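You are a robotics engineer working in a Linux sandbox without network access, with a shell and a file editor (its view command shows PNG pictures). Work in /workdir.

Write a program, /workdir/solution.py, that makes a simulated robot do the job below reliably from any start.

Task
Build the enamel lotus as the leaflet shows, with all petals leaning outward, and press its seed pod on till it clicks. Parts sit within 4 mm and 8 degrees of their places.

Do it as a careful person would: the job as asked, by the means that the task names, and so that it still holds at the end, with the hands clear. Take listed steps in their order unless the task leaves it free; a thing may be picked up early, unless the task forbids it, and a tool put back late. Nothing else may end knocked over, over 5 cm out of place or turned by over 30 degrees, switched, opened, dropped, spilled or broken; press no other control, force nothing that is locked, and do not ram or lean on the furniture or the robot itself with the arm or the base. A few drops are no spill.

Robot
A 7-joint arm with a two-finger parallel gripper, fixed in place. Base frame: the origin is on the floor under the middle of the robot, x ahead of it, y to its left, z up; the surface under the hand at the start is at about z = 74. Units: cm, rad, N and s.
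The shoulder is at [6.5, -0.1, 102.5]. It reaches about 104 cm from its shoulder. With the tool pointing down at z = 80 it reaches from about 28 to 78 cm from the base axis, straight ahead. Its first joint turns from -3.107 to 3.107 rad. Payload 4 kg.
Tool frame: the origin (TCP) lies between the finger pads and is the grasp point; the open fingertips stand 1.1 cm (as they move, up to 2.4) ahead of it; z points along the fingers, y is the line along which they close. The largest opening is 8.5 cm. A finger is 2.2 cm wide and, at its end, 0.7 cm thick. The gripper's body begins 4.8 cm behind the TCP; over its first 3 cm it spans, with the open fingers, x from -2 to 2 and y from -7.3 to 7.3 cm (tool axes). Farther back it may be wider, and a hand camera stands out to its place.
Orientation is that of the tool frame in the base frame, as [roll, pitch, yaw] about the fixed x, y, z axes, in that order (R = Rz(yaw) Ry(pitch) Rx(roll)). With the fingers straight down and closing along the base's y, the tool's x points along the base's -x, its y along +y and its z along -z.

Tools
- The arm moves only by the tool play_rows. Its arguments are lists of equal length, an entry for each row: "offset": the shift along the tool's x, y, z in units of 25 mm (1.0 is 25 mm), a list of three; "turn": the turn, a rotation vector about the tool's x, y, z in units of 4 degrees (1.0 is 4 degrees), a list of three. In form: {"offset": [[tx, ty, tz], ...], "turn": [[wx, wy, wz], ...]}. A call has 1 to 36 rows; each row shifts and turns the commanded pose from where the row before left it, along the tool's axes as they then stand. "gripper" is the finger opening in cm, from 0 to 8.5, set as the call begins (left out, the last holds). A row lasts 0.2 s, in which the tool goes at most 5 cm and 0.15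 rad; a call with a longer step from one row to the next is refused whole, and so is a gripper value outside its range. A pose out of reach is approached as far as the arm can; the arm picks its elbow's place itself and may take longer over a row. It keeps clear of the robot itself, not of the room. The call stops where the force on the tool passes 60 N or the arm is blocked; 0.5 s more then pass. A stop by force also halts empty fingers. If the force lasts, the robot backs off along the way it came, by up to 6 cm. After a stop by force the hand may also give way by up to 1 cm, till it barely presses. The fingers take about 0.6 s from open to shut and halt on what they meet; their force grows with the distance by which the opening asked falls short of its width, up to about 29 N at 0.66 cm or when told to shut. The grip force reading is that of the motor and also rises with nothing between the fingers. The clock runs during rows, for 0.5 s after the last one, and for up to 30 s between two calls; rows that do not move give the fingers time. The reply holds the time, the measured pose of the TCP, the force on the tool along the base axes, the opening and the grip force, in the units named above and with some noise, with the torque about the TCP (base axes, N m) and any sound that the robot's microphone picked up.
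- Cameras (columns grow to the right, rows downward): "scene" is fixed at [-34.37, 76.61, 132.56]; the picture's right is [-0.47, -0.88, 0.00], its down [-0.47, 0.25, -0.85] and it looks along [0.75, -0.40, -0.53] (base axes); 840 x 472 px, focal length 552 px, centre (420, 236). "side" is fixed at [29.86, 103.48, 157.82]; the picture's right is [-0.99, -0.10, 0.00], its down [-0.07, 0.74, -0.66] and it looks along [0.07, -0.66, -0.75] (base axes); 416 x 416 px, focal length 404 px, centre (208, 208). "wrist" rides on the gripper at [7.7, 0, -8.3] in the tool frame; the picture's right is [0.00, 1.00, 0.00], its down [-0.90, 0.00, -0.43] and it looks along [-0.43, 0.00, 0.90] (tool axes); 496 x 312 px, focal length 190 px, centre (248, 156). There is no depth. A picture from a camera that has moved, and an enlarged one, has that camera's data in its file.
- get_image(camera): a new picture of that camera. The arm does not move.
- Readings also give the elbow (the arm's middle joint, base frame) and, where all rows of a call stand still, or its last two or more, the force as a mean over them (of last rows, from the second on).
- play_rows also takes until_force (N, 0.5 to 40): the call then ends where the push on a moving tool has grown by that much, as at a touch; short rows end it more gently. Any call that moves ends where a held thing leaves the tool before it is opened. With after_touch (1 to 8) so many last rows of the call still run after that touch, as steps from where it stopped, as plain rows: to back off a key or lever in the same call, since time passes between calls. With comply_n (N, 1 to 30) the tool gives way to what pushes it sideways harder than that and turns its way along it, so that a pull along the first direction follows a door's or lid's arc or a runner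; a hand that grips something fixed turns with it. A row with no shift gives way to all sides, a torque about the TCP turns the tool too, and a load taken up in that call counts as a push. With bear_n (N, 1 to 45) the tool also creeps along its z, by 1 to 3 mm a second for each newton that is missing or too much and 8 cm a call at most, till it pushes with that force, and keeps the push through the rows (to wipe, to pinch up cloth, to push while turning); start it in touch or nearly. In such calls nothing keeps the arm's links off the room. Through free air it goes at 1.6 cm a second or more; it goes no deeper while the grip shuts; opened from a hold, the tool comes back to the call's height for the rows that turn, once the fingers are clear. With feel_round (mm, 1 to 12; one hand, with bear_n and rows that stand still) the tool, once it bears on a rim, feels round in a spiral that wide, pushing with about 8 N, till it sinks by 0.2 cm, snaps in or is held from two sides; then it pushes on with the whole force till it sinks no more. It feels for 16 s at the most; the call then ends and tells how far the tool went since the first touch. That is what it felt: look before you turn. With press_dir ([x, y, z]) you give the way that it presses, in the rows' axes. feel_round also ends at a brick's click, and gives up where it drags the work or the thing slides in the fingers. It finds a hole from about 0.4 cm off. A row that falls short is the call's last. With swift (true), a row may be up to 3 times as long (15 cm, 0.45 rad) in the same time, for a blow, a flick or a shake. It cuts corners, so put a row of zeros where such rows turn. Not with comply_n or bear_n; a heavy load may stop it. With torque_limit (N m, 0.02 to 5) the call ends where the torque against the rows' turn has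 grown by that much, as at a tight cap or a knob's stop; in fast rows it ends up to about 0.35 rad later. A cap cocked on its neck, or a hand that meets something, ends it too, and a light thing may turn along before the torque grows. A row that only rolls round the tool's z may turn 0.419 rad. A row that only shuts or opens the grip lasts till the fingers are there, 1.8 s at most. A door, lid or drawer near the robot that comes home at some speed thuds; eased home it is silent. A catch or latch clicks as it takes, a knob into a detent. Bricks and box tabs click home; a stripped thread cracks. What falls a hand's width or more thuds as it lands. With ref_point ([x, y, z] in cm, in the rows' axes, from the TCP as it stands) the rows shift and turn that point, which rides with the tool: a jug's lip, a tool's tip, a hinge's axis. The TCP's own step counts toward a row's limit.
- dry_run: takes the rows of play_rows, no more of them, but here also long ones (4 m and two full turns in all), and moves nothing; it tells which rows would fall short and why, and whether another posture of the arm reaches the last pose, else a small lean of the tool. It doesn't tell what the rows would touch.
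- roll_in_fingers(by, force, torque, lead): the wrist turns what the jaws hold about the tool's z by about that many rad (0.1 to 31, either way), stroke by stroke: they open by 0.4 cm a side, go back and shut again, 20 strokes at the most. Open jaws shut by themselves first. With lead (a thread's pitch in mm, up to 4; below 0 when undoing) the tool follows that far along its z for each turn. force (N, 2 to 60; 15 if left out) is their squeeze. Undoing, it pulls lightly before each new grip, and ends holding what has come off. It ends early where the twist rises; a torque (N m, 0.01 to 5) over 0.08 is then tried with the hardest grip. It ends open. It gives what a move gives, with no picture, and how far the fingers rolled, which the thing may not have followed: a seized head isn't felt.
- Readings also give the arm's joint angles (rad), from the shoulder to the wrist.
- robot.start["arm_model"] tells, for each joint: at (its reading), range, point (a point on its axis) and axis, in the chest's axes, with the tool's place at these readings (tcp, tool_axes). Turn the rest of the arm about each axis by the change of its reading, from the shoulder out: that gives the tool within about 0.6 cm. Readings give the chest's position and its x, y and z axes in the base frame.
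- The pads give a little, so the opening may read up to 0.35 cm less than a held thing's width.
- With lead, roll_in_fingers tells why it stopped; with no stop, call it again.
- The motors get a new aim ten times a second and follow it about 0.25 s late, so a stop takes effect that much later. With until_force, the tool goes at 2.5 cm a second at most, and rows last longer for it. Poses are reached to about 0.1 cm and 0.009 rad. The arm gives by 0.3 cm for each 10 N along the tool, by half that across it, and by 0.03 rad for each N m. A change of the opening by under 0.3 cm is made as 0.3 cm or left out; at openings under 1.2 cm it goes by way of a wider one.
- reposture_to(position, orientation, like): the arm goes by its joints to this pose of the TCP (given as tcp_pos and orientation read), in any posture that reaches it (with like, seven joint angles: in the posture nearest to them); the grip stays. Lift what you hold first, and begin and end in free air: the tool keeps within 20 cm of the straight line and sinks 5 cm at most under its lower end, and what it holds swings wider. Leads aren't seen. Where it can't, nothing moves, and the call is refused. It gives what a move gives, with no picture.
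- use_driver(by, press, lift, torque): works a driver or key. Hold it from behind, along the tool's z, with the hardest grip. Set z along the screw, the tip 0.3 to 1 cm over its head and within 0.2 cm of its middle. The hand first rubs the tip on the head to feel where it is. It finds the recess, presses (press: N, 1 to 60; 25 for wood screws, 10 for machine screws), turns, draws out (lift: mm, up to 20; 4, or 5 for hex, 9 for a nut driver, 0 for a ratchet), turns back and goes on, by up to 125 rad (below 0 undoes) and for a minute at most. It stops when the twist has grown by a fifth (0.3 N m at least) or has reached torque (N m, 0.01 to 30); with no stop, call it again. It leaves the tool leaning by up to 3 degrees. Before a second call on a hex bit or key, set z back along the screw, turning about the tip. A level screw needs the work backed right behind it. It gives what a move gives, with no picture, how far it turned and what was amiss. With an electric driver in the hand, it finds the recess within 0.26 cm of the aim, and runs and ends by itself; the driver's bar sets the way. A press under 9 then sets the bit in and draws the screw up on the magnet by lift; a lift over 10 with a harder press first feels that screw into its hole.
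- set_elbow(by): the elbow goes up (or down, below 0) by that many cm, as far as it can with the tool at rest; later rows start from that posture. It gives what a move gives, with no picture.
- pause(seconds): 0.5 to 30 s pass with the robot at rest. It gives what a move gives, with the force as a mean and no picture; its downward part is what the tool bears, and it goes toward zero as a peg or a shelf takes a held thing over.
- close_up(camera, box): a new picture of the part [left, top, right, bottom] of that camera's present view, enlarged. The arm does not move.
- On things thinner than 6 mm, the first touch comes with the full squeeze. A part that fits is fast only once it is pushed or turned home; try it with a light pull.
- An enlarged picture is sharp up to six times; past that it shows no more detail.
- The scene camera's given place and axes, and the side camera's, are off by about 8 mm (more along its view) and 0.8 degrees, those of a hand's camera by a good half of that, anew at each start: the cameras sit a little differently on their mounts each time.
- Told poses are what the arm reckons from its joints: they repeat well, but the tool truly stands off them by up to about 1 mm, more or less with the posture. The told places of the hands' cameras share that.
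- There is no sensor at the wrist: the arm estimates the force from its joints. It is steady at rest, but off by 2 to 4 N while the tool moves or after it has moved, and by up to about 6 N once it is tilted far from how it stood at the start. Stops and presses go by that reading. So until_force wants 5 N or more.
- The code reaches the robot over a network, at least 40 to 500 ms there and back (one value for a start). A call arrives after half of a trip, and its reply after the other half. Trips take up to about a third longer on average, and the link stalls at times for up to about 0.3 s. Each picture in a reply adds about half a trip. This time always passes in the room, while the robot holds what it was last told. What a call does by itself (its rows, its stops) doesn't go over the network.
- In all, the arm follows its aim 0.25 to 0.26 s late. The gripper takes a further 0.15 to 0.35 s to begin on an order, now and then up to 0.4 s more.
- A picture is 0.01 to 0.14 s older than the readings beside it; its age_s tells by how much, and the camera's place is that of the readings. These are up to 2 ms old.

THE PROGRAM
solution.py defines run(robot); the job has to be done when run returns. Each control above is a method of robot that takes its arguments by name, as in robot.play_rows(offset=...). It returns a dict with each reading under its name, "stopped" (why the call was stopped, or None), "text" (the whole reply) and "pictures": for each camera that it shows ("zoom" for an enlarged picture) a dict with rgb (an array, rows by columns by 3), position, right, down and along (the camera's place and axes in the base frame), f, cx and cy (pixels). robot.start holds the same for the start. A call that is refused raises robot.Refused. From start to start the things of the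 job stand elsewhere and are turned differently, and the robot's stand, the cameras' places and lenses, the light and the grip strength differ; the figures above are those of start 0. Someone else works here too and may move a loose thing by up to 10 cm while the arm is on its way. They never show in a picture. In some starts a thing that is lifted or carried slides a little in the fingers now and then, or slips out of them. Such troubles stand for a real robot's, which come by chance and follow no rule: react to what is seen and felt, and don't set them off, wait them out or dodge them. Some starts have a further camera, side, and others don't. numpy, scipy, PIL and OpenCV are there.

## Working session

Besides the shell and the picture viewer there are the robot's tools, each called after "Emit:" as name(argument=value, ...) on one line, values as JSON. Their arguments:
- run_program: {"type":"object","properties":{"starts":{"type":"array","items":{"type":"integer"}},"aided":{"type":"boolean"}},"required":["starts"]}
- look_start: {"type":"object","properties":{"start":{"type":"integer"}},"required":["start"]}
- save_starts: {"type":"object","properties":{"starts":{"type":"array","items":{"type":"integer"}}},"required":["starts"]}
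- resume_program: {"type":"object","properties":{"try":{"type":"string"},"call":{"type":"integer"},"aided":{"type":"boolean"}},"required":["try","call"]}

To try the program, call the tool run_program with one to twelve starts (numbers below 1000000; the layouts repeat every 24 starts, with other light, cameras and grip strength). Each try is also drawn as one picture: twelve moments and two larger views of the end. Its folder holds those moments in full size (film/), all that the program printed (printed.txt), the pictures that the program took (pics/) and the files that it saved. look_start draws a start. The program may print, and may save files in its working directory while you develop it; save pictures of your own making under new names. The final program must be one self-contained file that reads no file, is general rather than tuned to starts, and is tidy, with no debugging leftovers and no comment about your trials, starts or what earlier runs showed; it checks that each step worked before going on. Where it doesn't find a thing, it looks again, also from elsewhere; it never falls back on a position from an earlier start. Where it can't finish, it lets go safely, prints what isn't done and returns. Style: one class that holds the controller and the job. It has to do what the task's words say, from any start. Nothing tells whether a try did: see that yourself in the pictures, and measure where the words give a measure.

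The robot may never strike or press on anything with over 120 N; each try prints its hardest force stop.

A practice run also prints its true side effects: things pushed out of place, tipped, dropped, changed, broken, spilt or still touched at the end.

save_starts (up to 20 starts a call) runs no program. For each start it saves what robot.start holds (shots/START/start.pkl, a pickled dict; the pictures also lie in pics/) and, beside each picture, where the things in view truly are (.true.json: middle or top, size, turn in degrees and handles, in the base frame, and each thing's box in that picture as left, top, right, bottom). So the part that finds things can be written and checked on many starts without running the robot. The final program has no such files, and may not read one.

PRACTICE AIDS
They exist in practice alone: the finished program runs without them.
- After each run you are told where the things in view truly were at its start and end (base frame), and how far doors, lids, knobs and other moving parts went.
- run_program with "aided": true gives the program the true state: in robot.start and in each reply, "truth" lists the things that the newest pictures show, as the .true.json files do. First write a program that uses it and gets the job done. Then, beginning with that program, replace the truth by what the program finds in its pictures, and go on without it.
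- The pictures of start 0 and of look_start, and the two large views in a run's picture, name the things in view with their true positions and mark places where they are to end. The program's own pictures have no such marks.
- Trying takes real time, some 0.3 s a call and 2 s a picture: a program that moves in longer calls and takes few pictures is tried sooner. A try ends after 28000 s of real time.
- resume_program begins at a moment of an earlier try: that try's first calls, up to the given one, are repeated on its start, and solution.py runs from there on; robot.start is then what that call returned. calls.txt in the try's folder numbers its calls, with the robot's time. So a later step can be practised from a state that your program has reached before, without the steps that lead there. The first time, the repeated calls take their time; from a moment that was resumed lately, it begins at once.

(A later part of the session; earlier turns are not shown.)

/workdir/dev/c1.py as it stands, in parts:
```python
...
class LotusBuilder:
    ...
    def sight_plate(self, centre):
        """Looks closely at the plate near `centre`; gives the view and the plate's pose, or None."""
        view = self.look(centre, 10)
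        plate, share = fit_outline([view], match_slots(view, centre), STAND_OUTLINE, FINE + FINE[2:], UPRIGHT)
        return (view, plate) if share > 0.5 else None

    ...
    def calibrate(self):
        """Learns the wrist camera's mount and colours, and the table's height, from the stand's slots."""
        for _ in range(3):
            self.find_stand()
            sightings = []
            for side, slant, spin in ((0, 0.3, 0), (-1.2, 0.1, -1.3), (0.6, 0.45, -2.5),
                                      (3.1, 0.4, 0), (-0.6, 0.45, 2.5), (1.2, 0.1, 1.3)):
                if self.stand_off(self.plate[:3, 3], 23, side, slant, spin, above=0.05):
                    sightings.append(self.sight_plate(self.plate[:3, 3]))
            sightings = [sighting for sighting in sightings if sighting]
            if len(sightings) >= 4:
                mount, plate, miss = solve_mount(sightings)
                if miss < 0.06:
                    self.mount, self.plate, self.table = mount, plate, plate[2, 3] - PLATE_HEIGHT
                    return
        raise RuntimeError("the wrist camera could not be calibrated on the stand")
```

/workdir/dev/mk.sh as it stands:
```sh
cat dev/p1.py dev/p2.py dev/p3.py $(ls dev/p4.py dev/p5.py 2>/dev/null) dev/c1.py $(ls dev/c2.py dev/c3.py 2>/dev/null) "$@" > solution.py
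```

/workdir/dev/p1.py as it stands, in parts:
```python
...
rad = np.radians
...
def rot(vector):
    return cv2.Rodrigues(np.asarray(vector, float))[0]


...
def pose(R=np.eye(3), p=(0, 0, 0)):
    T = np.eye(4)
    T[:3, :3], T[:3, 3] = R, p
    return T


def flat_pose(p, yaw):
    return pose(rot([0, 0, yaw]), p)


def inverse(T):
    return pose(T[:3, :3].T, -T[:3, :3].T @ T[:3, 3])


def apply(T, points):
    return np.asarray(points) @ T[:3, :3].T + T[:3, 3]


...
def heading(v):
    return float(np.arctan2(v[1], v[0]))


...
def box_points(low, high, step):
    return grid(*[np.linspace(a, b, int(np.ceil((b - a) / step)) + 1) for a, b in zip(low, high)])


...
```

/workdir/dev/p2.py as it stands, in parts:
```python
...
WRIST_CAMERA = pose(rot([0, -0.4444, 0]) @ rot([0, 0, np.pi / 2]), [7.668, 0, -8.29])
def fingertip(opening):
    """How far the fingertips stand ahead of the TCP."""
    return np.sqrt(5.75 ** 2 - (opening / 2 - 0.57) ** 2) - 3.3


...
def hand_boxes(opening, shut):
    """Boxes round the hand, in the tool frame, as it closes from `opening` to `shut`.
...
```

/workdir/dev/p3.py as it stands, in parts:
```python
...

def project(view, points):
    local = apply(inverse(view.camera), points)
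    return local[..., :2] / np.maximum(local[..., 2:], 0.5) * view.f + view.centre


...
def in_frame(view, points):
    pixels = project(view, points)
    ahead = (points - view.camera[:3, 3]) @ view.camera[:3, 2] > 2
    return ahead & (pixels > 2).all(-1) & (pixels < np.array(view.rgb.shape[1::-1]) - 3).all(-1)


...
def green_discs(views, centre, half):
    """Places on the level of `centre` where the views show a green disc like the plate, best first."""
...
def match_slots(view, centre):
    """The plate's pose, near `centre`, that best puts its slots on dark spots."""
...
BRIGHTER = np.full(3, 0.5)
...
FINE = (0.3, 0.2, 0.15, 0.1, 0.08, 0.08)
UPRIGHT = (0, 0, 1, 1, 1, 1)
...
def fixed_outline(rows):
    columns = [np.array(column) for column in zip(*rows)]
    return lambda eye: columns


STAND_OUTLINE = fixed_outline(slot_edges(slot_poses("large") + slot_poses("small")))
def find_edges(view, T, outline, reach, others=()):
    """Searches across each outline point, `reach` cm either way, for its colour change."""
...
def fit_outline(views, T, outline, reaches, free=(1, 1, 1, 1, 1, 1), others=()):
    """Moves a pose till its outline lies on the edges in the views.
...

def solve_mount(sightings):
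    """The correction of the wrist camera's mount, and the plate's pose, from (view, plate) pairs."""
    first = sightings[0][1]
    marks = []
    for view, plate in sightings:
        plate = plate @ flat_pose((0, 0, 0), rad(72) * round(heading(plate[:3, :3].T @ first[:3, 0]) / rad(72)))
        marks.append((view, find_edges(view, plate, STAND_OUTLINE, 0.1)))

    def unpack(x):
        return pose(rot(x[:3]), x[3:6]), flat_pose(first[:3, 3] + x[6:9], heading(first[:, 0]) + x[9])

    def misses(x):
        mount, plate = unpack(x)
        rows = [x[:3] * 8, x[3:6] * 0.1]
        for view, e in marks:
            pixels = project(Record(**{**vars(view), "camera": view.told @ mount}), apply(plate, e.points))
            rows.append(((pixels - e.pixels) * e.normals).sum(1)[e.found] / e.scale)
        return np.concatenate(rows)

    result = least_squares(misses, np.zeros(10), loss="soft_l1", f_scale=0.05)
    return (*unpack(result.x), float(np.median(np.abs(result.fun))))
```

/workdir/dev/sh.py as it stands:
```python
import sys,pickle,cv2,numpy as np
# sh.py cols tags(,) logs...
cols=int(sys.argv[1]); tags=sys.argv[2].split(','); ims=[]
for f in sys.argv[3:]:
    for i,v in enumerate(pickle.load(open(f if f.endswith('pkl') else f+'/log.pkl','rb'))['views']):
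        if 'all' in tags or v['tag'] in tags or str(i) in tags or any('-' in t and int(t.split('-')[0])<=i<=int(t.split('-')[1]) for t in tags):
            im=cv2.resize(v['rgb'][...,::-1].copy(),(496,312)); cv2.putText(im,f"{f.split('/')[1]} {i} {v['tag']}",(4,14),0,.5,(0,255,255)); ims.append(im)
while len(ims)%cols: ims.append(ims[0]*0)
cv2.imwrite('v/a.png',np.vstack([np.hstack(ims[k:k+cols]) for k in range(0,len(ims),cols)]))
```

Emit:
run_program(starts=[0,1,2,4,5,6,8,9,12,13,17,19], aided=true)

```text
start 0: the program ran to its end; ended at 64 s after 31 calls; force stops 0; side effects: none; picture: runs/014_start0/film.png
truly, at the start (base frame, cm): lotus stand middle [38.8, 32.6, 78.5], turned 101.0 degrees; large petal middle [11.4, 58.5, 74.8], turned -51.0 degrees; large petal middle [33.6, 54.7, 75.2], turned 83.0 degrees; large petal middle [24.3, 48.7, 76.0], turned 20.0 degrees; large petal middle [21.9, 68.0, 75.0], turned -135.0 degrees; large petal middle [27.5, 73.0, 74.5], turned -126.0 degrees; small petal middle [60.0, 13.8, 79.1], turned 46.0 degrees; small petal middle [55.2, 11.5, 75.8], turned 15.0 degrees; small petal middle [64.3, 1.0, 74.7], turned 89.0 degrees; small petal middle [59.5, 7.9, 75.6], turned 11.0 degrees; small petal middle [87.0, 9.1, 74.5], turned -133.0 degrees; seed pod middle [73.4, 21.4, 76.4], turned -140.0 degrees; large petal board middle [26.6, 56.8, 75.2], turned -60.0 degrees
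truly, at the end (base frame, cm): lotus stand middle [38.8, 32.6, 78.5], turned 101.0 degrees; large petal middle [11.4, 58.5, 74.8], turned -51.0 degrees; large petal middle [33.6, 54.7, 75.2], turned 83.0 degrees; large petal middle [24.3, 48.7, 76.0], turned 20.0 degrees; large petal middle [21.9, 68.0, 75.0], turned -135.0 degrees; large petal middle [27.5, 73.0, 74.5], turned -126.0 degrees; small petal middle [60.0, 13.8, 79.1], turned 46.0 degrees; small petal middle [55.2, 11.5, 75.8], turned 15.0 degrees; small petal middle [64.3, 1.0, 74.7], turned 89.0 degrees; small petal middle [59.5, 7.9, 75.6], turned 11.0 degrees; small petal middle [87.0, 9.1, 74.5], turned -133.0 degrees; seed pod middle [73.4, 21.4, 76.4], turned -140.0 degrees; lotus leaflet middle [75.5, 48.3, 87.3], turned -54.0 degrees
cal 5 [ 0.07 -0.2   0.48] [-0.4 -0.8  1.6] [38.78 32.65 81.88] [0.  0.  9.6] 0.018
True True True t 63.5 26.435632944107056

start 1: the program ran to its end; ended at 62 s after 31 calls; force stops 0; side effects: none; picture: runs/014_start1/film.png
truly, at the start (base frame, cm): lotus stand middle [50.4, 27.8, 78.5], turned 94.0 degrees; large petal middle [12.7, 57.5, 74.3], turned -148.0 degrees; large petal middle [25.7, 48.9, 76.1], turned 108.0 degrees; large petal middle [42.3, 60.0, 74.8], turned 101.0 degrees; large petal middle [20.9, 67.2, 74.7], turned 106.0 degrees; large petal middle [35.2, 48.5, 75.0], turned 144.0 degrees; small petal middle [57.0, 14.4, 75.3], turned -85.0 degrees; small petal middle [70.7, 27.6, 75.3], turned 123.0 degrees; small petal middle [64.4, 4.8, 75.8], turned 74.0 degrees; small petal middle [73.7, 9.7, 76.0], turned -72.0 degrees; small petal middle [79.0, 19.1, 75.3], turned -138.0 degrees; seed pod middle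 [84.3, 11.3, 76.4], turned -60.0 degrees
truly, at the end (base frame, cm): lotus stand middle [50.4, 27.8, 78.5], turned 94.0 degrees; large petal middle [12.7, 57.5, 74.3], turned -148.0 degrees; large petal middle [25.7, 48.9, 76.1], turned 108.0 degrees; large petal middle [42.3, 60.0, 74.8], turned 101.0 degrees; large petal middle [20.9, 67.2, 74.7], turned 106.0 degrees; large petal middle [35.2, 48.5, 75.0], turned 144.0 degrees; small petal middle [57.0, 14.4, 75.3], turned -85.0 degrees; small petal middle [70.7, 27.6, 75.3], turned 123.0 degrees; small petal middle [64.4, 4.8, 75.8], turned 74.0 degrees; small petal middle [73.7, 9.7, 76.0], turned -72.0 degrees; small petal middle [79.0, 19.1, 75.3], turned -138.0 degrees; seed pod middle [84.3, 11.3, 76.4], turned -60.0 degrees
cal 5 [-0.04  0.45  0.11] [-0. -0.  0.] [50.42 27.85 81.78] [0.  0.  3.3] 0.023
True True True t 62.0 27.78495192527771

start 2: the program ran to its end; ended at 67 s after 31 calls; force stops 0; side effects: none; picture: runs/014_start2/film.png
truly, at the start (base frame, cm): lotus stand middle [35.3, 37.4, 78.5], turned 26.0 degrees; large petal middle [7.7, 61.5, 75.0], turned -117.0 degrees; large petal middle [19.5, 45.2, 74.6], turned 139.0 degrees; large petal middle [27.0, 62.2, 76.4], turned -150.0 degrees; large petal middle [20.5, 72.9, 75.0], turned 7.0 degrees; large petal middle [32.1, 56.1, 75.2], turned 72.0 degrees; small petal middle [57.9, 12.5, 76.4], turned 87.0 degrees; small petal middle [59.2, 4.2, 74.5], turned -54.0 degrees; small petal middle [70.8, 5.7, 76.1], turned 21.0 degrees; small petal middle [71.0, 28.0, 75.4], turned 8.0 degrees; small petal middle [74.9, 20.6, 75.4], turned 108.0 degrees; seed pod middle [85.9, 17.4, 75.8], turned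 116.0 degrees
truly, at the end (base frame, cm): lotus stand middle [35.3, 37.4, 78.5], turned 26.0 degrees; large petal middle [7.7, 61.5, 75.0], turned -117.0 degrees; large petal middle [19.5, 45.2, 74.6], turned 139.0 degrees; large petal middle [27.0, 62.2, 76.4], turned -150.0 degrees; large petal middle [20.5, 72.9, 75.0], turned 7.0 degrees; large petal middle [32.1, 56.1, 75.2], turned 72.0 degrees; small petal middle [57.9, 12.5, 76.4], turned 87.0 degrees; small petal middle [59.2, 4.2, 74.5], turned -54.0 degrees; small petal middle [70.8, 5.7, 76.1], turned 21.0 degrees; small petal middle [71.0, 28.0, 75.4], turned 8.0 degrees; small petal middle [74.9, 20.6, 75.4], turned 108.0 degrees; seed pod middle [85.9, 17.4, 75.8], turned 116.0 degrees; large petal board middle [23.8, 60.5, 75.2], turned -52.0 degrees
cal 5 [ 0.02 -0.14 -0.38] [-0.1  0.  -0. ] [35.28 37.4  81.86] [0.  0.  8.2] 0.02
True True True t 66.7 29.59873366355896

start 4: the program ran to its end; ended at 72 s after 31 calls; force stops 0; side effects: none; picture: runs/014_start4/film.png
truly, at the start (base frame, cm): lotus stand middle [52.9, 6.4, 78.5], turned 67.0 degrees; large petal middle [44.3, 50.2, 74.7], turned 62.0 degrees; large petal middle [58.7, 28.0, 75.2], turned 4.0 degrees; large petal middle [63.7, 45.5, 75.0], turned -164.0 degrees; large petal middle [66.1, 27.7, 74.7], turned 19.0 degrees; large petal middle [63.9, 35.9, 75.2], turned -61.0 degrees; small petal middle [63.1, -23.0, 75.4], turned 7.0 degrees; small petal middle [61.9, -37.8, 75.3], turned 118.0 degrees; small petal middle [50.4, -39.1, 75.3], turned -54.0 degrees; small petal middle [67.5, -29.7, 74.9], turned -87.0 degrees; small petal middle [43.0, -17.1, 75.3], turned -110.0 degrees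; seed pod middle [63.9, -6.8, 75.5], turned -98.0 degrees; small petal board middle [54.5, -27.0, 75.2], turned -90.0 degrees
truly, at the end (base frame, cm): lotus stand middle [52.9, 6.4, 78.5], turned 67.0 degrees; large petal middle [44.3, 50.2, 74.7], turned 62.0 degrees; large petal middle [58.7, 28.0, 75.2], turned 4.0 degrees; large petal middle [63.7, 45.5, 75.0], turned -164.0 degrees; large petal middle [66.1, 27.7, 74.7], turned 19.0 degrees; large petal middle [63.9, 35.9, 75.2], turned -61.0 degrees; small petal middle [63.1, -23.0, 75.4], turned 7.0 degrees; small petal middle [61.9, -37.8, 75.3], turned 118.0 degrees; small petal middle [50.4, -39.1, 75.3], turned -54.0 degrees; small petal middle [67.5, -29.7, 74.9], turned -87.0 degrees; small petal middle [43.0, -17.1, 75.3], turned -110.0 degrees; seed pod middle [63.9, -6.8, 75.5], turned -98.0 degrees; lotus leaflet middle [87.5, -0.3, 87.3], turned -104.0 degrees
cal 5 [-0.4   0.55 -0.7 ] [-0.2  0.   0.1] [52.93  6.38 81.85] [ 0.   0.  48.8] 0.019
True True True t 71.8 32.72803997993469

start 5: the program ran to its end; ended at 68 s after 31 calls; force stops 0; side effects: none; picture: runs/014_start5/film.png
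truly, at the start (base frame, cm): lotus stand middle [34.0, 25.0, 78.5], turned -1.0 degrees; large petal middle [6.3, 52.1, 74.4], turned -70.0 degrees; large petal middle [31.2, 48.6, 75.0], turned 140.0 degrees; large petal middle [19.1, 42.8, 75.6], turned -90.0 degrees; large petal middle [21.1, 67.4, 75.2], turned -133.0 degrees; large petal middle [32.9, 63.3, 74.7], turned -2.0 degrees; small petal middle [63.4, 23.4, 75.3], turned -144.0 degrees; small petal middle [52.1, 6.9, 76.0], turned 94.0 degrees; small petal middle [71.0, -7.0, 74.5], turned 60.0 degrees; small petal middle [75.5, 13.5, 75.3], turned -105.0 degrees; small petal middle [54.8, 2.0, 75.0], turned -10.0 degrees; seed pod middle [73.1, 2.6, 76.4], turned 95.0 degrees; lotus leaflet middle [66.3, 48.1, 87.3], turned -37.0 degrees; small petal board middle [66.1, 9.1, 75.2], turned -42.0 degrees
truly, at the end (base frame, cm): lotus stand middle [34.0, 25.0, 78.5], turned -1.0 degrees; large petal middle [6.3, 52.1, 74.4], turned -70.0 degrees; large petal middle [31.2, 48.6, 75.0], turned 140.0 degrees; large petal middle [19.1, 42.8, 75.6], turned -90.0 degrees; large petal middle [21.1, 67.4, 75.2], turned -133.0 degrees; large petal middle [32.9, 63.3, 74.7], turned -2.0 degrees; small petal middle [63.4, 23.4, 75.3], turned -144.0 degrees; small petal middle [52.1, 6.9, 76.0], turned 94.0 degrees; small petal middle [71.0, -7.0, 74.5], turned 60.0 degrees; small petal middle [75.5, 13.5, 75.3], turned -105.0 degrees; small petal middle [54.8, 2.0, 75.0], turned -10.0 degrees; seed pod middle [73.1, 2.6, 76.4], turned 95.0 degrees; lotus leaflet middle [66.3, 48.1, 87.3], turned -37.0 degrees
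cal 5 [ 0.33  0.19 -0.55] [ 0.3 -0.1  0.1] [34.03 24.98 81.8 ] [ 0.   0.  52.6] 0.024
True True True t 67.5 30.850281238555908

start 6: the program ran to its end; ended at 70 s after 36 calls; force stops 0; side effects: none; picture: runs/014_start6/film.png
truly, at the start (base frame, cm): lotus stand middle [29.0, 44.4, 78.5], turned 4.0 degrees; large petal middle [3.1, 60.6, 76.0], turned 82.0 degrees; large petal middle [6.3, 81.1, 74.7], turned 29.0 degrees; large petal middle [10.9, 69.0, 75.3], turned 162.0 degrees; large petal middle [23.8, 69.3, 74.7], turned 12.0 degrees; large petal middle [14.1, 75.1, 75.0], turned -178.0 degrees; small petal middle [55.8, 23.5, 75.4], turned -120.0 degrees; small petal middle [47.2, 11.5, 74.6], turned -7.0 degrees; small petal middle [58.5, 32.2, 75.4], turned 32.0 degrees; small petal middle [66.8, 25.6, 74.6], turned -163.0 degrees; small petal middle [51.4, 40.2, 75.4], turned 163.0 degrees; seed pod middle [52.9, 33.9, 76.4], turned -80.0 degrees; small petal board middle [50.1, 26.7, 75.2], turned -40.0 degrees; lotus leaflet middle [51.2, 65.6, 87.3], turned -44.0 degrees
truly, at the end (base frame, cm): lotus stand middle [29.0, 44.4, 78.5], turned 4.0 degrees; large petal middle [3.1, 60.6, 76.0], turned 82.0 degrees; large petal middle [6.3, 81.1, 74.7], turned 29.0 degrees; large petal middle [10.9, 69.0, 75.3], turned 162.0 degrees; large petal middle [23.8, 69.3, 74.7], turned 12.0 degrees; large petal middle [14.1, 75.1, 75.0], turned -178.0 degrees; small petal middle [55.8, 23.5, 75.4], turned -120.0 degrees; small petal middle [47.2, 11.5, 74.6], turned -7.0 degrees; small petal middle [58.5, 32.2, 75.4], turned 32.0 degrees; small petal middle [66.8, 25.6, 74.6], turned -163.0 degrees; small petal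 middle [51.4, 40.2, 75.4], turned 163.0 degrees; seed pod middle [52.9, 33.9, 76.4], turned -80.0 degrees; lotus leaflet middle [51.2, 65.6, 87.3], turned -44.0 degrees
cal 5 [-0.25  0.49 -1.04] [-0.2 -0.2  0.1] [28.92 44.44 81.84] [ 0.   0.  57.7] 0.013
True True True t 70.0 28.37045192718506

start 8: the program ran to its end; ended at 75 s after 31 calls; force stops 0; side effects: none; picture: runs/014_start8/film.png
truly, at the start (base frame, cm): lotus stand middle [47.2, 14.1, 78.5], turned 94.0 degrees; large petal middle [71.1, 47.5, 75.2], turned 91.0 degrees; large petal middle [61.2, 33.8, 75.0], turned 85.0 degrees; large petal middle [59.6, 52.7, 76.5], turned -32.0 degrees; large petal middle [45.8, 44.2, 74.7], turned -159.0 degrees; large petal middle [46.3, 33.3, 74.4], turned 98.0 degrees; small petal middle [68.4, -33.8, 74.6], turned 44.0 degrees; small petal middle [68.4, -21.4, 75.4], turned -94.0 degrees; small petal middle [72.0, -16.8, 74.6], turned 117.0 degrees; small petal middle [63.7, -12.8, 76.1], turned 14.0 degrees; small petal middle [46.4, -31.4, 75.1], turned 114.0 degrees; seed pod middle [52.1, -22.4, 76.4], turned 115.0 degrees; large petal board middle [59.6, 43.4, 75.2], turned -89.0 degrees
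truly, at the end (base frame, cm): lotus stand middle [47.2, 14.1, 78.5], turned 94.0 degrees; large petal middle [71.1, 47.5, 75.2], turned 91.0 degrees; large petal middle [61.2, 33.8, 75.0], turned 85.0 degrees; large petal middle [59.6, 52.7, 76.5], turned -32.0 degrees; large petal middle [45.8, 44.2, 74.7], turned -159.0 degrees; large petal middle [46.3, 33.3, 74.4], turned 98.0 degrees; small petal middle [68.4, -33.8, 74.6], turned 44.0 degrees; small petal middle [68.4, -21.4, 75.4], turned -94.0 degrees; small petal middle [72.0, -16.8, 74.6], turned 117.0 degrees; small petal middle [63.7, -12.8, 76.1], turned 14.0 degrees; small petal middle [46.4, -31.4, 75.1], turned 114.0 degrees; seed pod middle [52.1, -22.4, 76.4], turned 115.0 degrees; lotus leaflet middle [86.3, 11.7, 87.3], turned -85.0 degrees
cal 5 [ 0.08  0.11 -0.74] [-0.1 -0.2  0.3] [47.19 14.12 81.84] [0.  0.  3.8] 0.023
True True True t 74.4 28.714633226394653

start 9: the program ran to its end; ended at 74 s after 35 calls; force stops 0; side effects: none; picture: runs/014_start9/film.png
truly, at the start (base frame, cm): lotus stand middle [49.2, 34.3, 78.5], turned -158.0 degrees; large petal middle [12.0, 55.9, 74.4], turned -49.0 degrees; large petal middle [21.3, 42.4, 74.4], turned -163.0 degrees; large petal middle [32.9, 71.9, 74.7], turned 35.0 degrees; large petal middle [14.6, 69.2, 74.9], turned 11.0 degrees; large petal middle [33.3, 61.4, 75.2], turned 19.0 degrees; small petal middle [70.4, 28.8, 75.4], turned -58.0 degrees; small petal middle [59.2, 8.7, 75.8], turned 59.0 degrees; small petal middle [63.1, 9.8, 77.1], turned 166.0 degrees; small petal middle [59.0, 25.3, 74.9], turned 75.0 degrees; small petal middle [53.3, 14.6, 75.8], turned 57.0 degrees; seed pod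 middle [81.9, 17.4, 76.4], turned -151.0 degrees; small petal board middle [68.2, 15.9, 75.2], turned -45.0 degrees
truly, at the end (base frame, cm): lotus stand middle [49.2, 34.3, 78.5], turned -158.0 degrees; large petal middle [12.0, 55.9, 74.4], turned -49.0 degrees; large petal middle [21.3, 42.4, 74.4], turned -163.0 degrees; large petal middle [32.9, 71.9, 74.7], turned 35.0 degrees; large petal middle [14.6, 69.2, 74.9], turned 11.0 degrees; large petal middle [33.3, 61.4, 75.2], turned 19.0 degrees; small petal middle [70.4, 28.8, 75.4], turned -58.0 degrees; small petal middle [59.2, 8.7, 75.8], turned 59.0 degrees; small petal middle [63.1, 9.8, 77.1], turned 166.0 degrees; small petal middle [59.0, 25.3, 74.9], turned 75.0 degrees; small petal middle [53.3, 14.6, 75.8], turned 57.0 degrees; seed pod middle [81.9, 17.4, 76.4], turned -151.0 degrees; lotus leaflet middle [72.1, 51.6, 87.3], turned -50.0 degrees
cal 6 [0.15 0.18 0.61] [-0.   0.3  0.1] [49.19 34.42 81.84] [ 0.   0.  40.8] 0.025
True True True t 73.8 32.395071506500244

start 12: the program ran to its end; ended at 65 s after 31 calls; force stops 0; side effects: none; picture: runs/014_start12/film.png
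truly, at the start (base frame, cm): lotus stand middle [46.8, 32.4, 78.5], turned 21.0 degrees; large petal middle [16.3, 56.7, 75.5], turned 178.0 degrees; large petal middle [24.4, 70.6, 75.0], turned -142.0 degrees; large petal middle [34.4, 66.4, 74.9], turned 54.0 degrees; large petal middle [11.5, 68.7, 74.6], turned 25.0 degrees; large petal middle [30.3, 53.8, 75.2], turned -36.0 degrees; small petal middle [56.4, 16.7, 79.1], turned 43.0 degrees; small petal middle [70.1, 20.5, 75.4], turned -44.0 degrees; small petal middle [67.6, 13.0, 75.5], turned -7.0 degrees; small petal middle [64.6, 29.6, 75.2], turned -80.0 degrees; small petal middle [74.6, 23.9, 75.4], turned 4.0 degrees; seed pod middle [74.9, 10.1, 76.4], turned 120.0 degrees; small petal board middle [67.7, 15.4, 75.2], turned -47.0 degrees
truly, at the end (base frame, cm): lotus stand middle [46.8, 32.4, 78.5], turned 21.0 degrees; large petal middle [16.3, 56.7, 75.5], turned 178.0 degrees; large petal middle [24.4, 70.6, 75.0], turned -142.0 degrees; large petal middle [34.4, 66.4, 74.9], turned 54.0 degrees; large petal middle [11.5, 68.7, 74.6], turned 25.0 degrees; large petal middle [30.3, 53.8, 75.2], turned -36.0 degrees; small petal middle [56.4, 16.7, 79.1], turned 43.0 degrees; small petal middle [70.1, 20.5, 75.4], turned -44.0 degrees; small petal middle [67.6, 13.0, 75.5], turned -7.0 degrees; small petal middle [64.6, 29.6, 75.2], turned -80.0 degrees; small petal middle [74.6, 23.9, 75.4], turned 4.0 degrees; seed pod middle [74.9, 10.1, 76.4], turned 120.0 degrees; lotus leaflet middle [69.0, 58.8, 87.3], turned -50.0 degrees
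cal 5 [-0.06  0.19  0.56] [-0.3 -0.2  0.3] [46.77 32.51 81.89] [0.  0.  3.1] 0.022
True True True t 65.0 26.777931690216064

start 13: the program ran to its end; ended at 61 s after 31 calls; force stops 0; side effects: none; picture: runs/014_start13/film.png
truly, at the start (base frame, cm): lotus stand middle [39.6, 41.1, 78.5], turned -104.0 degrees; large petal middle [6.6, 61.3, 75.1], turned -46.0 degrees; large petal middle [24.2, 53.8, 75.2], turned -32.0 degrees; large petal middle [20.7, 70.7, 75.3], turned 165.0 degrees; large petal middle [33.4, 57.3, 75.1], turned -68.0 degrees; large petal middle [28.4, 75.4, 74.4], turned -85.0 degrees; small petal middle [65.5, 33.4, 75.3], turned -47.0 degrees; small petal middle [74.1, 23.6, 75.4], turned 2.0 degrees; small petal middle [65.4, 0.5, 74.5], turned -52.0 degrees; small petal middle [48.7, 20.3, 75.3], turned 94.0 degrees; small petal middle [78.5, 19.5, 75.3], turned -176.0 degrees; seed pod middle [68.7, 13.3, 76.4], turned 147.0 degrees; large petal board middle [21.1, 61.9, 75.2], turned -51.0 degrees
truly, at the end (base frame, cm): lotus stand middle [39.6, 41.1, 78.5], turned -104.0 degrees; large petal middle [6.6, 61.3, 75.1], turned -46.0 degrees; large petal middle [24.2, 53.8, 75.2], turned -32.0 degrees; large petal middle [20.7, 70.7, 75.3], turned 165.0 degrees; large petal middle [33.4, 57.3, 75.1], turned -68.0 degrees; large petal middle [28.4, 75.4, 74.4], turned -85.0 degrees; small petal middle [65.5, 33.4, 75.3], turned -47.0 degrees; small petal middle [74.1, 23.6, 75.4], turned 2.0 degrees; small petal middle [65.4, 0.5, 74.5], turned -52.0 degrees; small petal middle [48.7, 20.3, 75.3], turned 94.0 degrees; small petal middle [78.5, 19.5, 75.3], turned -176.0 degrees; seed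 pod middle [68.7, 13.3, 76.4], turned 147.0 degrees; lotus leaflet middle [56.8, 66.8, 87.3], turned -39.0 degrees
cal 5 [-0.05  0.2   0.87] [-0.  -0.6  1.5] [39.53 41.17 81.82] [ 0.   0.  20.3] 0.015
True True True t 60.4 28.02482008934021

start 17: the program ran to its end; ended at 72 s after 31 calls; force stops 0; side effects: none; picture: runs/014_start17/film.png
truly, at the start (base frame, cm): lotus stand middle [53.7, 8.2, 78.5], turned 45.0 degrees; large petal middle [49.1, 55.2, 75.2], turned -107.0 degrees; large petal middle [44.0, 31.9, 74.4], turned 26.0 degrees; large petal middle [60.6, 33.9, 75.0], turned -91.0 degrees; large petal middle [61.2, 54.8, 75.2], turned -161.0 degrees; large petal middle [58.9, 48.3, 75.6], turned 123.0 degrees; small petal middle [64.8, -6.1, 75.3], turned 161.0 degrees; small petal middle [63.5, -17.3, 75.4], turned -53.0 degrees; small petal middle [54.5, -33.0, 74.5], turned -168.0 degrees; small petal middle [64.9, -27.8, 75.3], turned 31.0 degrees; small petal middle [51.3, -30.3, 74.6], turned 143.0 degrees; seed pod middle [40.2, -26.7, 75.8], turned 132.0 degrees; small petal board middle [54.5, -17.0, 75.2], turned -90.0 degrees; lotus leaflet middle [86.2, 14.3, 87.3], turned -87.0 degrees
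truly, at the end (base frame, cm): lotus stand middle [53.7, 8.2, 78.5], turned 45.0 degrees; large petal middle [49.1, 55.2, 75.2], turned -107.0 degrees; large petal middle [44.0, 31.9, 74.4], turned 26.0 degrees; large petal middle [60.6, 33.9, 75.0], turned -91.0 degrees; large petal middle [61.2, 54.8, 75.2], turned -161.0 degrees; large petal middle [58.9, 48.3, 75.6], turned 123.0 degrees; small petal middle [64.8, -6.1, 75.3], turned 161.0 degrees; small petal middle [63.5, -17.3, 75.4], turned -53.0 degrees; small petal middle [54.5, -33.0, 74.5], turned -168.0 degrees; small petal middle [64.9, -27.8, 75.3], turned 31.0 degrees; small petal middle [51.3, -30.3, 74.6], turned 143.0 degrees; seed pod middle [40.2, -26.7, 75.8], turned 132.0 degrees; lotus leaflet middle [86.2, 14.3, 87.3], turned -87.0 degrees
cal 5 [ 0.1   0.08 -0.07] [-0.3  0.2 -0. ] [53.65  8.23 81.75] [ 0.   0.  27.6] 0.02
True True True t 71.6 30.936246156692505

start 19: the program ran to its end; ended at 68 s after 31 calls; force stops 0; side effects: none; picture: runs/014_start19/film.png
truly, at the start (base frame, cm): lotus stand middle [48.2, 19.2, 78.5], turned -45.0 degrees; large petal middle [19.7, 59.3, 75.0], turned 20.0 degrees; large petal middle [43.6, 49.6, 75.2], turned 55.0 degrees; large petal middle [36.4, 40.6, 74.7], turned -67.0 degrees; large petal middle [33.4, 64.4, 75.2], turned -29.0 degrees; large petal middle [36.1, 57.8, 75.2], turned 141.0 degrees; small petal middle [76.1, 15.6, 76.0], turned -67.0 degrees; small petal middle [74.3, 22.8, 75.4], turned -44.0 degrees; small petal middle [60.5, 7.3, 76.3], turned 57.0 degrees; small petal middle [76.1, 2.3, 76.1], turned 53.0 degrees; small petal middle [69.9, -5.0, 74.5], turned -56.0 degrees; seed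 pod middle [88.4, 7.9, 76.3], turned -15.0 degrees
truly, at the end (base frame, cm): lotus stand middle [48.2, 19.2, 78.5], turned -45.0 degrees; large petal middle [19.7, 59.3, 75.0], turned 20.0 degrees; large petal middle [43.6, 49.6, 75.2], turned 55.0 degrees; large petal middle [36.4, 40.6, 74.7], turned -67.0 degrees; large petal middle [33.4, 64.4, 75.2], turned -29.0 degrees; large petal middle [36.1, 57.8, 75.2], turned 141.0 degrees; small petal middle [76.1, 15.6, 76.0], turned -67.0 degrees; small petal middle [74.3, 22.8, 75.4], turned -44.0 degrees; small petal middle [60.5, 7.3, 76.3], turned 57.0 degrees; small petal middle [76.1, 2.3, 76.1], turned 53.0 degrees; small petal middle [69.9, -5.0, 74.5], turned -56.0 degrees; seed pod middle [88.4, 7.9, 76.3], turned -15.0 degrees; small petal board middle [74.7, 10.5, 75.2], turned -37.0 degrees; lotus leaflet middle [73.4, 49.7, 87.3], turned -42.0 degrees
cal 5 [-0.34  0.1   0.83] [-0.2  0.5 -1.1] [48.14 19.12 81.86] [ 0.   0.  10.3] 0.022
True True True t 67.4 30.879778623580933
```

```bash
cd /workdir; cat > dev/off.py <<'E'
import subprocess,os,glob,json,re,sys
TABLE_HEIGHT=74.0
exec(''.join(open(f'dev/{n}.py').read() for n in ('p1','p2','p3','p4','p5','c1','c2','c3','dbg') if os.path.exists(f'dev/{n}.py')))
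def load(run):
    return pickle.load(open(run+'/log.pkl','rb'))
def as_view(v,mount=None,gain=None):
    mount=v['mount'] if mount is None else mount; gain=v['gain'] if gain is None else gain
    o=float(np.clip(round(v['grip'],1),0,8.5))
    return Record(rgb=(v['rgb']*gain).astype('f4'),f=v['f'],centre=v['centre'],told=v['told'],camera=v['told']@mount,tool=v['told']@inverse(WRIST_CAMERA),hand=hand_boxes(o,o))
def truths(n):
    th={}
    for f in glob.glob(f'shots/{n%24}/pics/*.true.json'):
        for t in json.load(open(f))['things']: th[(t['name'],tuple(t['centre']))]=t
    return list(th.values())
def num(run): return int(run.rstrip('/').split('start')[-1])
def draw(view,pts,col=(0,255,255),k=1,im=None):
    if im is None: im=cv2.resize(view.rgb.clip(0,255).astype('u1')[...,::-1].copy(),None,fx=k,fy=k,interpolation=cv2.INTER_CUBIC)
    if len(pts):
        for u in project(view,np.asarray(pts))[in_frame(view,np.asarray(pts))]: cv2.circle(im,tuple(((u+.5)*k*4-2).astype(int)),3,col,-1,cv2.LINE_AA,2)
    return im
def sheet(ims,cols,name='v/a.png'):
    ims=list(ims)
    while len(ims)%cols: ims.append(ims[0]*0)
    cv2.imwrite(name,np.vstack([np.hstack(ims[k:k+cols]) for k in range(0,len(ims),cols)]))
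E
cat > dev/t2.py <<'E'
exec(open('dev/off.py').read())
ims=[]
for run in sorted(glob.glob('runs/014_*'),key=num):
    L=load(run); out=[]
    for v in [v for v in L['views'] if v['tag']=='cal'][-6:]:
        w=as_view(v); P,s=fit_outline([w],match_slots(w,L['plate'][:3,3]),STAND_OUTLINE,FINE+FINE[2:],UPRIGHT); out.append(round(s,2))
    print(num(run),out,v['grip'])
    if num(run) in (2,4,9,17):
        w=as_view(v,L['mount']); t=fingertip(8.5)
        pts=np.vstack([box_points(*np.sort([a,b],axis=0),.1) for s in (1,-1) for a,b in (((1.1,s*4.25,t),(1.1,s*4.95,t)),((-1.1,s*4.25,t),(1.1,s*4.25,t)),((-1.1,s*4.25,t-3),(-1.1,s*4.25,t)),((1.1,s*4.95,t-3),(1.1,s*4.95,t)))])
        ims.append(draw(w,apply(w.tool,pts),k=3)[500:])
sheet(ims,1)
E
python3 dev/t2.py
```

```text
0 [1.0, 1.0, 0.99, 0.99, 1.0, 0.97] 8.53
1 [0.8, 0.79, 0.74, 0.75, 0.91, 0.72] 8.52
2 [0.92, 0.98, 0.89, 0.99, 0.96, 0.86] 8.53
4 [0.97, 1.0, 0.98, 0.99, 1.0, 0.94] 8.51
5 [0.73, 0.85, 0.72, 0.74, 0.91, 0.66] 8.51
6 [0.98, 1.0, 0.99, 0.97, 0.99, 0.99] 8.52
8 [0.77, 0.86, 0.73, 0.93, 0.91, 0.76] 8.51
9 [0.82, 0.78, 0.74, 0.72, 0.9, 0.69] 8.53
12 [0.86, 0.94, 0.93, 0.93, 0.92, 0.86] 8.52
13 [1.0, 1.0, 1.0, 0.99, 0.97, 0.99] 8.51
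17 [0.96, 0.98, 0.98, 0.99, 0.99, 0.93] 8.53
19 [0.91, 0.99, 0.97, 0.96, 0.94, 0.87] 8.51
```

View /workdir/v/a.png

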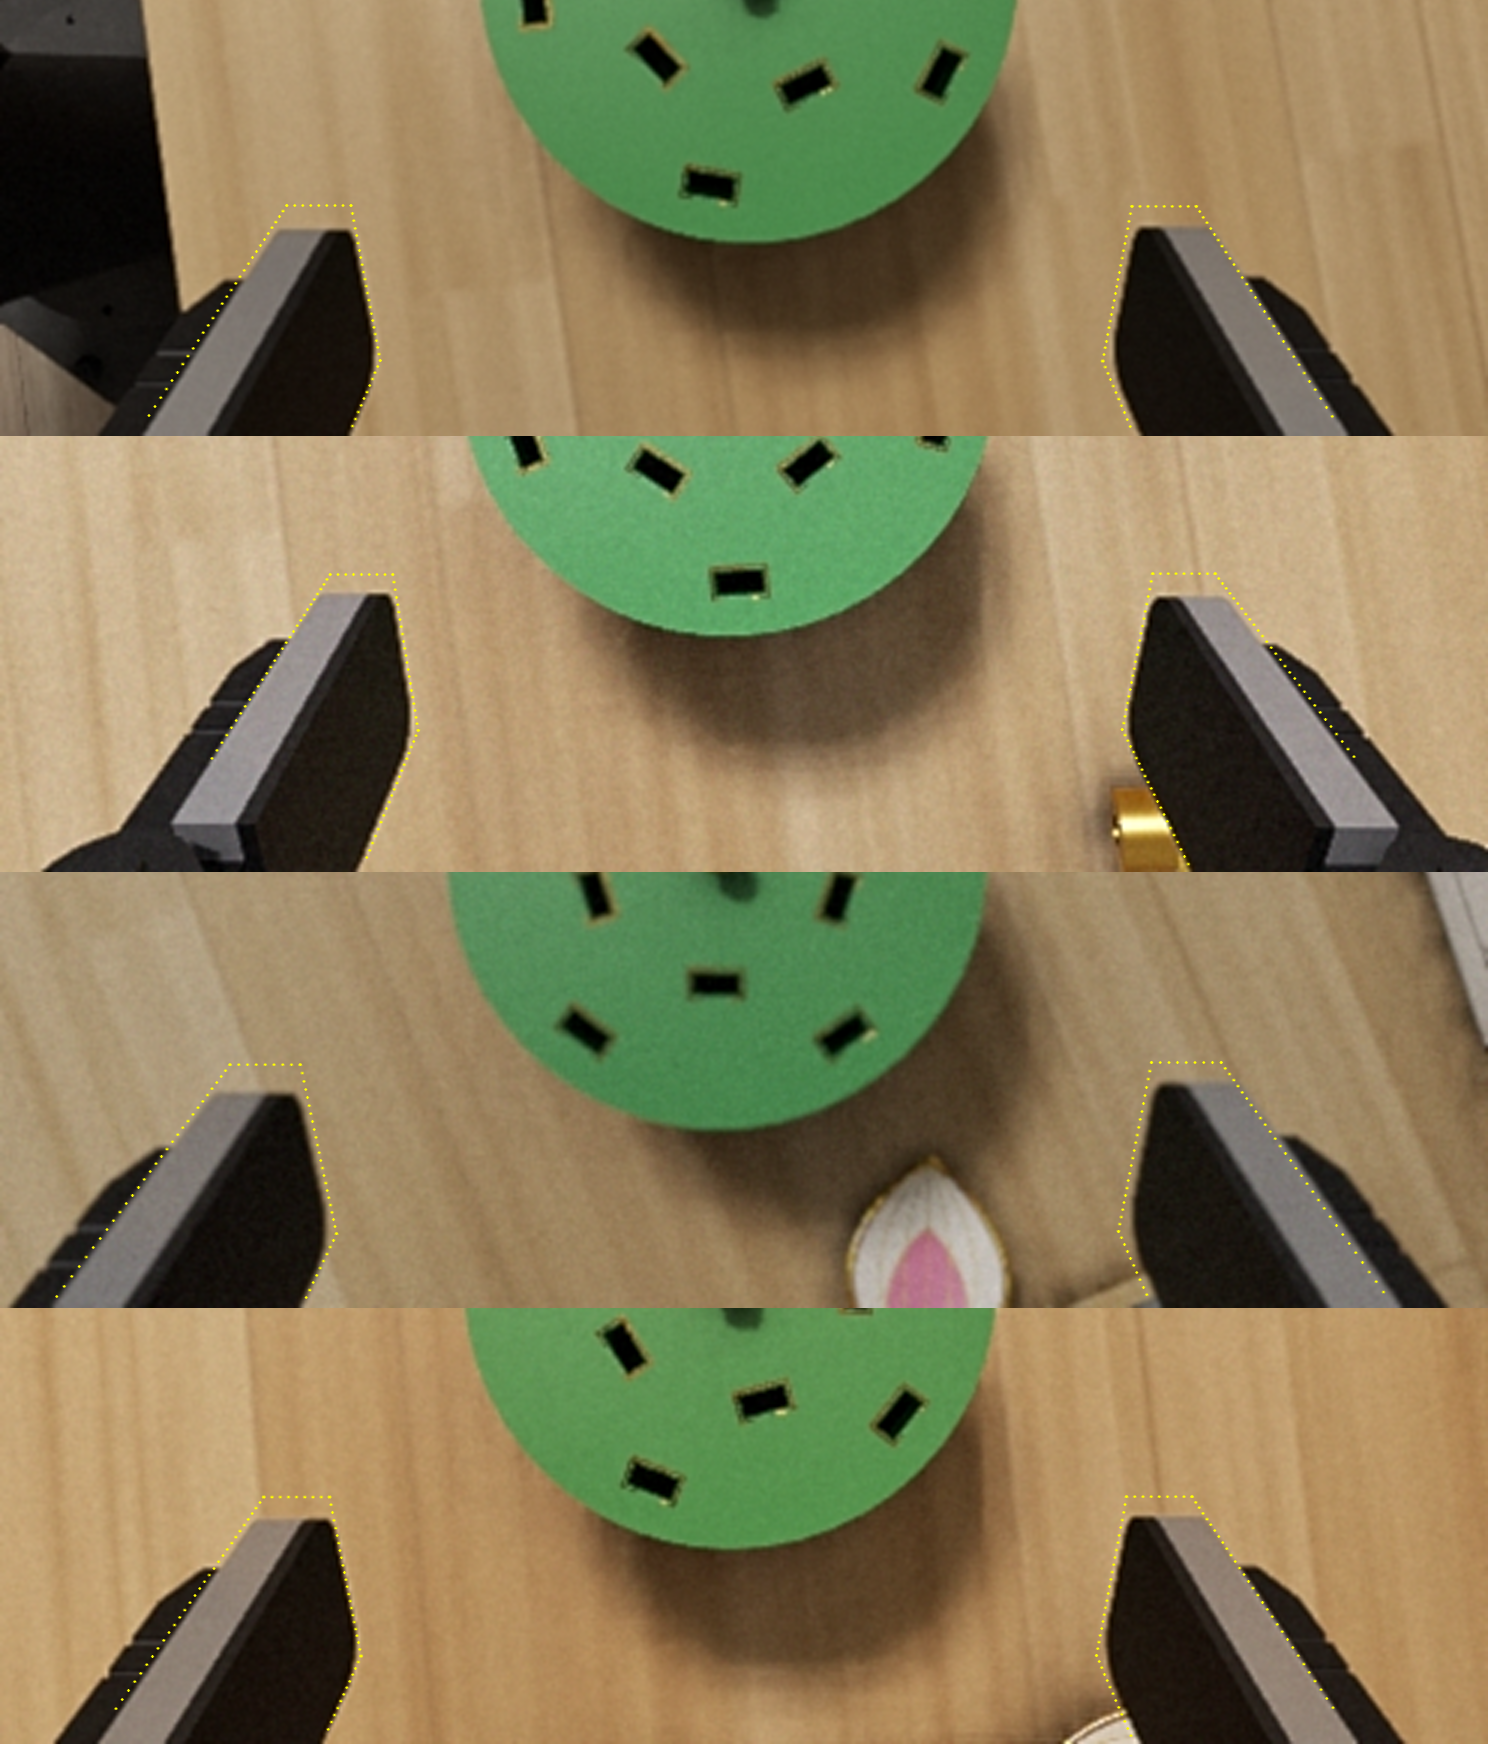

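```bash
cd /workdir; python3 - <<'P'
s=open('dev/p3.py').read()
old=s[s.index("def solve_mount("):]
new='''def fingers_outline(opening):
    """The pads' rounded ends as the wrist camera sees them, in the tool frame, with the jaws wide open."""
    X, Y, Z = np.eye(3)
    rows = []
    for s in (1, -1):
        for t in np.linspace(0, 1, 8):
            rows.append(([1.1, s * (opening / 2 + 0.2 + 0.4 * t), FA], Y, Z, np.array([1, 0.3, -0.8])))
            rows.append(([1.3 * t - 0.7, s * (opening / 2 + FB), 1.0], X, -s * Y, BRIGHTER))
    return fixed_outline(rows)


def solve_mount(sightings, opening):
    """The correction of the wrist camera's mount, and the plate's pose, from (view, plate) pairs.

    The slots have to agree from view to view, and the fingertips have to show where they are.
    """
    first = sightings[0][1]
    slots, fingers = [], []
    for view, plate in sightings:
        plate = plate @ flat_pose((0, 0, 0), rad(72) * round(heading(plate[:3, :3].T @ first[:3, 0]) / rad(72)))
        slots.append((view, find_edges(view, plate, STAND_OUTLINE, 0.1)))

    def unpack(x):
        return pose(rot(x[:3]), x[3:6]), flat_pose(first[:3, 3] + x[6:9], heading(first[:, 0]) + x[9])

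    def misses(x):
        mount, plate = unpack(x)
        rows = [x[:3] * 8, x[3:6] * 0.1]
        for view, e, T in [(view, e, plate) for view, e in slots] + [(view, e, view.tool) for view, e in fingers]:
            pixels = project(remounted(view, mount), apply(T, e.points))
            rows.append(((pixels - e.pixels) * e.normals).sum(1)[e.found] / e.scale)
        return np.concatenate(rows)

    x = np.zeros(10)
    for reach in (0.4, 0.15, None):
        result = least_squares(misses, x, loss="soft_l1", f_scale=0.04)
        x = result.x
        if reach:
            views = [remounted(view, unpack(x)[0]) for view, _ in sightings]
            fingers = [(view, find_edges(view, view.tool, fingers_outline(opening), reach)) for view in views]
            fingers = [(view, e) for view, e in fingers if e]
    return (*unpack(x), float(np.median(np.abs(result.fun))))
'''
s=s.replace(old,new)
s=s.replace('''def project(view, points):''','''def remounted(view, mount):
    return Record(**{**vars(view), "camera": view.told @ mount, "hand": None})


def project(view, points):''')
open('dev/p3.py','w').write(s)
s=open('dev/c1.py').read()
s=s.replace("solve_mount(sightings)","solve_mount(sightings, self.reading[\"grip_width\"])")
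s=s.replace("match_slots(view, centre), STAND_OUTLINE, FINE + FINE[2:], UPRIGHT)","match_slots(view, centre), STAND_OUTLINE, FINE[:3] * 2 + FINE, UPRIGHT)")
open('dev/c1.py','w').write(s)
P
cat > dev/t2.py <<'E'
exec(open('dev/off.py').read())
S={}
for run in sorted(glob.glob('runs/014_*'),key=num):
    L=load(run); out=[]; V=[as_view(v) for v in L['views'] if v['tag']=='cal']
    c=green_discs([V[0]],L['plate'][:3,3]*[1,1,0]+[0,0,81.8],16)[0]; sg=[]
    for k,w in enumerate(V[1:]):
        P,s=fit_outline([w],match_slots(w,c),STAND_OUTLINE,FINE[:3]*2+FINE,UPRIGHT); out.append(round(s,2))
        if k==0: c=P[:3,3]
        elif s>.5: sg.append((w,P))
    print(num(run),out,c); S[num(run)]=sg
for FA,FB in ((.7,.04),(.6,.04),(.7,.08)):
  E=[]
  for n,sg in S.items():
    m,P,miss=solve_mount(sg,8.52); t=[t for t in truths(n) if t['name']=='lotus stand'][0]
    E.append([*(P[:3,3]-[*t['centre'][:2],81.8]),(np.degrees(heading(P[:,0]))-t['yaw']+90+36)%72-36,miss*10])
  print(FA,FB,np.mean(E,0),np.std(E,0))
print(np.array(E))
E
python3 dev/t2.py
```

```text
0 [1.0, 1.0, 0.99, 0.99, 1.0, 0.97] [39.05 32.51 82.33]
1 [0.8, 0.79, 0.74, 0.78, 0.91, 0.72] [50.89 28.08 81.6 ]
2 [0.93, 0.98, 0.89, 0.99, 0.96, 0.86] [35.13 37.35 81.33]
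4 [0.97, 1.0, 0.98, 0.99, 1.0, 0.93] [53.49  6.06 80.9 ]
5 [0.73, 0.87, 0.72, 0.76, 0.91, 0.66] [33.74 25.13 80.93]
6 [0.98, 1.0, 0.99, 0.97, 0.99, 0.99] [29.43 44.63 80.73]
8 [0.79, 0.85, 0.72, 0.93, 0.91, 0.76] [47.3  14.13 80.87]
9 [0.7, 0.82, 0.78, 0.76, 0.72, 0.9, 0.7] [49.27 34.94 82.23]
12 [0.86, 0.94, 0.93, 0.93, 0.92, 0.86] [47.23 32.79 82.31]
13 [1.0, 1.0, 1.0, 0.99, 0.97, 0.99] [40.   41.26 82.6 ]
17 [0.96, 0.99, 0.98, 0.99, 0.99, 0.94] [53.84  8.45 81.55]
19 [0.91, 0.99, 0.97, 0.97, 0.94, 0.86] [48.54 19.09 82.5 ]
0.7 0.04 [-0.02  0.03  0.06  0.02  0.18] [0.04 0.05 0.04 0.36 0.02]
0.6 0.04 [-0.02  0.03  0.06  0.02  0.17] [0.04 0.05 0.04 0.36 0.02]
0.7 0.08 [-0.03  0.03  0.08  0.02  0.2 ] [0.04 0.05 0.04 0.37 0.02]
[[-0.02  0.03  0.12  0.4   0.2 ]
 [ 0.02  0.04  0.03 -0.53  0.2 ]
 [-0.02  0.    0.1  -0.05  0.2 ]
 [ 0.03 -0.02  0.09  0.07  0.18]
 [ 0.02 -0.02  0.04 -0.5   0.2 ]
 [-0.09  0.03  0.09 -0.44  0.16]
 [-0.01  0.01  0.07 -0.1   0.19]
 [-0.02  0.12  0.06  0.34  0.2 ]
 [-0.04  0.11  0.14  0.43  0.23]
 [-0.07  0.05  0.07 -0.21  0.19]
 [-0.05  0.03  0.    0.49  0.22]
 [-0.06 -0.08  0.1   0.35  0.23]]
```

```bash
cd /workdir; cat >> dev/t2.py <<'E'
for FA,FB in ((.7,.04),(.6,.0),(.5,.02)):
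  E=[]
  for n,sg in S.items():
    m,P,miss=solve_mount(sg,8.52); a=[];b=[]
    for v,_ in sg:
        e=find_edges(remounted(v,m),v.tool,fingers_outline(8.52),.15); A=e.points[:,0]>1
        a+=list(e.miss[A&e.found]/e.scale); b+=list(e.miss[~A&e.found]/e.scale)
    E.append([np.median(a)*10,np.median(b)*10,len(a),len(b),P[2,3]])
  print(FA,FB,np.mean(E,0),np.std(E,0))
E
python3 dev/t2.py | tail -3; python3 dev/sh.py 4 leaf runs/014_*
```

```text
0.7 0.04 [-0.02  0.18 74.75 78.75 81.86] [0.02 0.09 7.48 4.78 0.04]
0.6 0.0 [ 0.02  0.   73.   78.83 81.84] [0.02 0.08 8.91 5.05 0.04]
0.5 0.02 [ 0.05  0.04 72.5  79.   81.85] [0.02 0.08 9.59 5.07 0.04]
```

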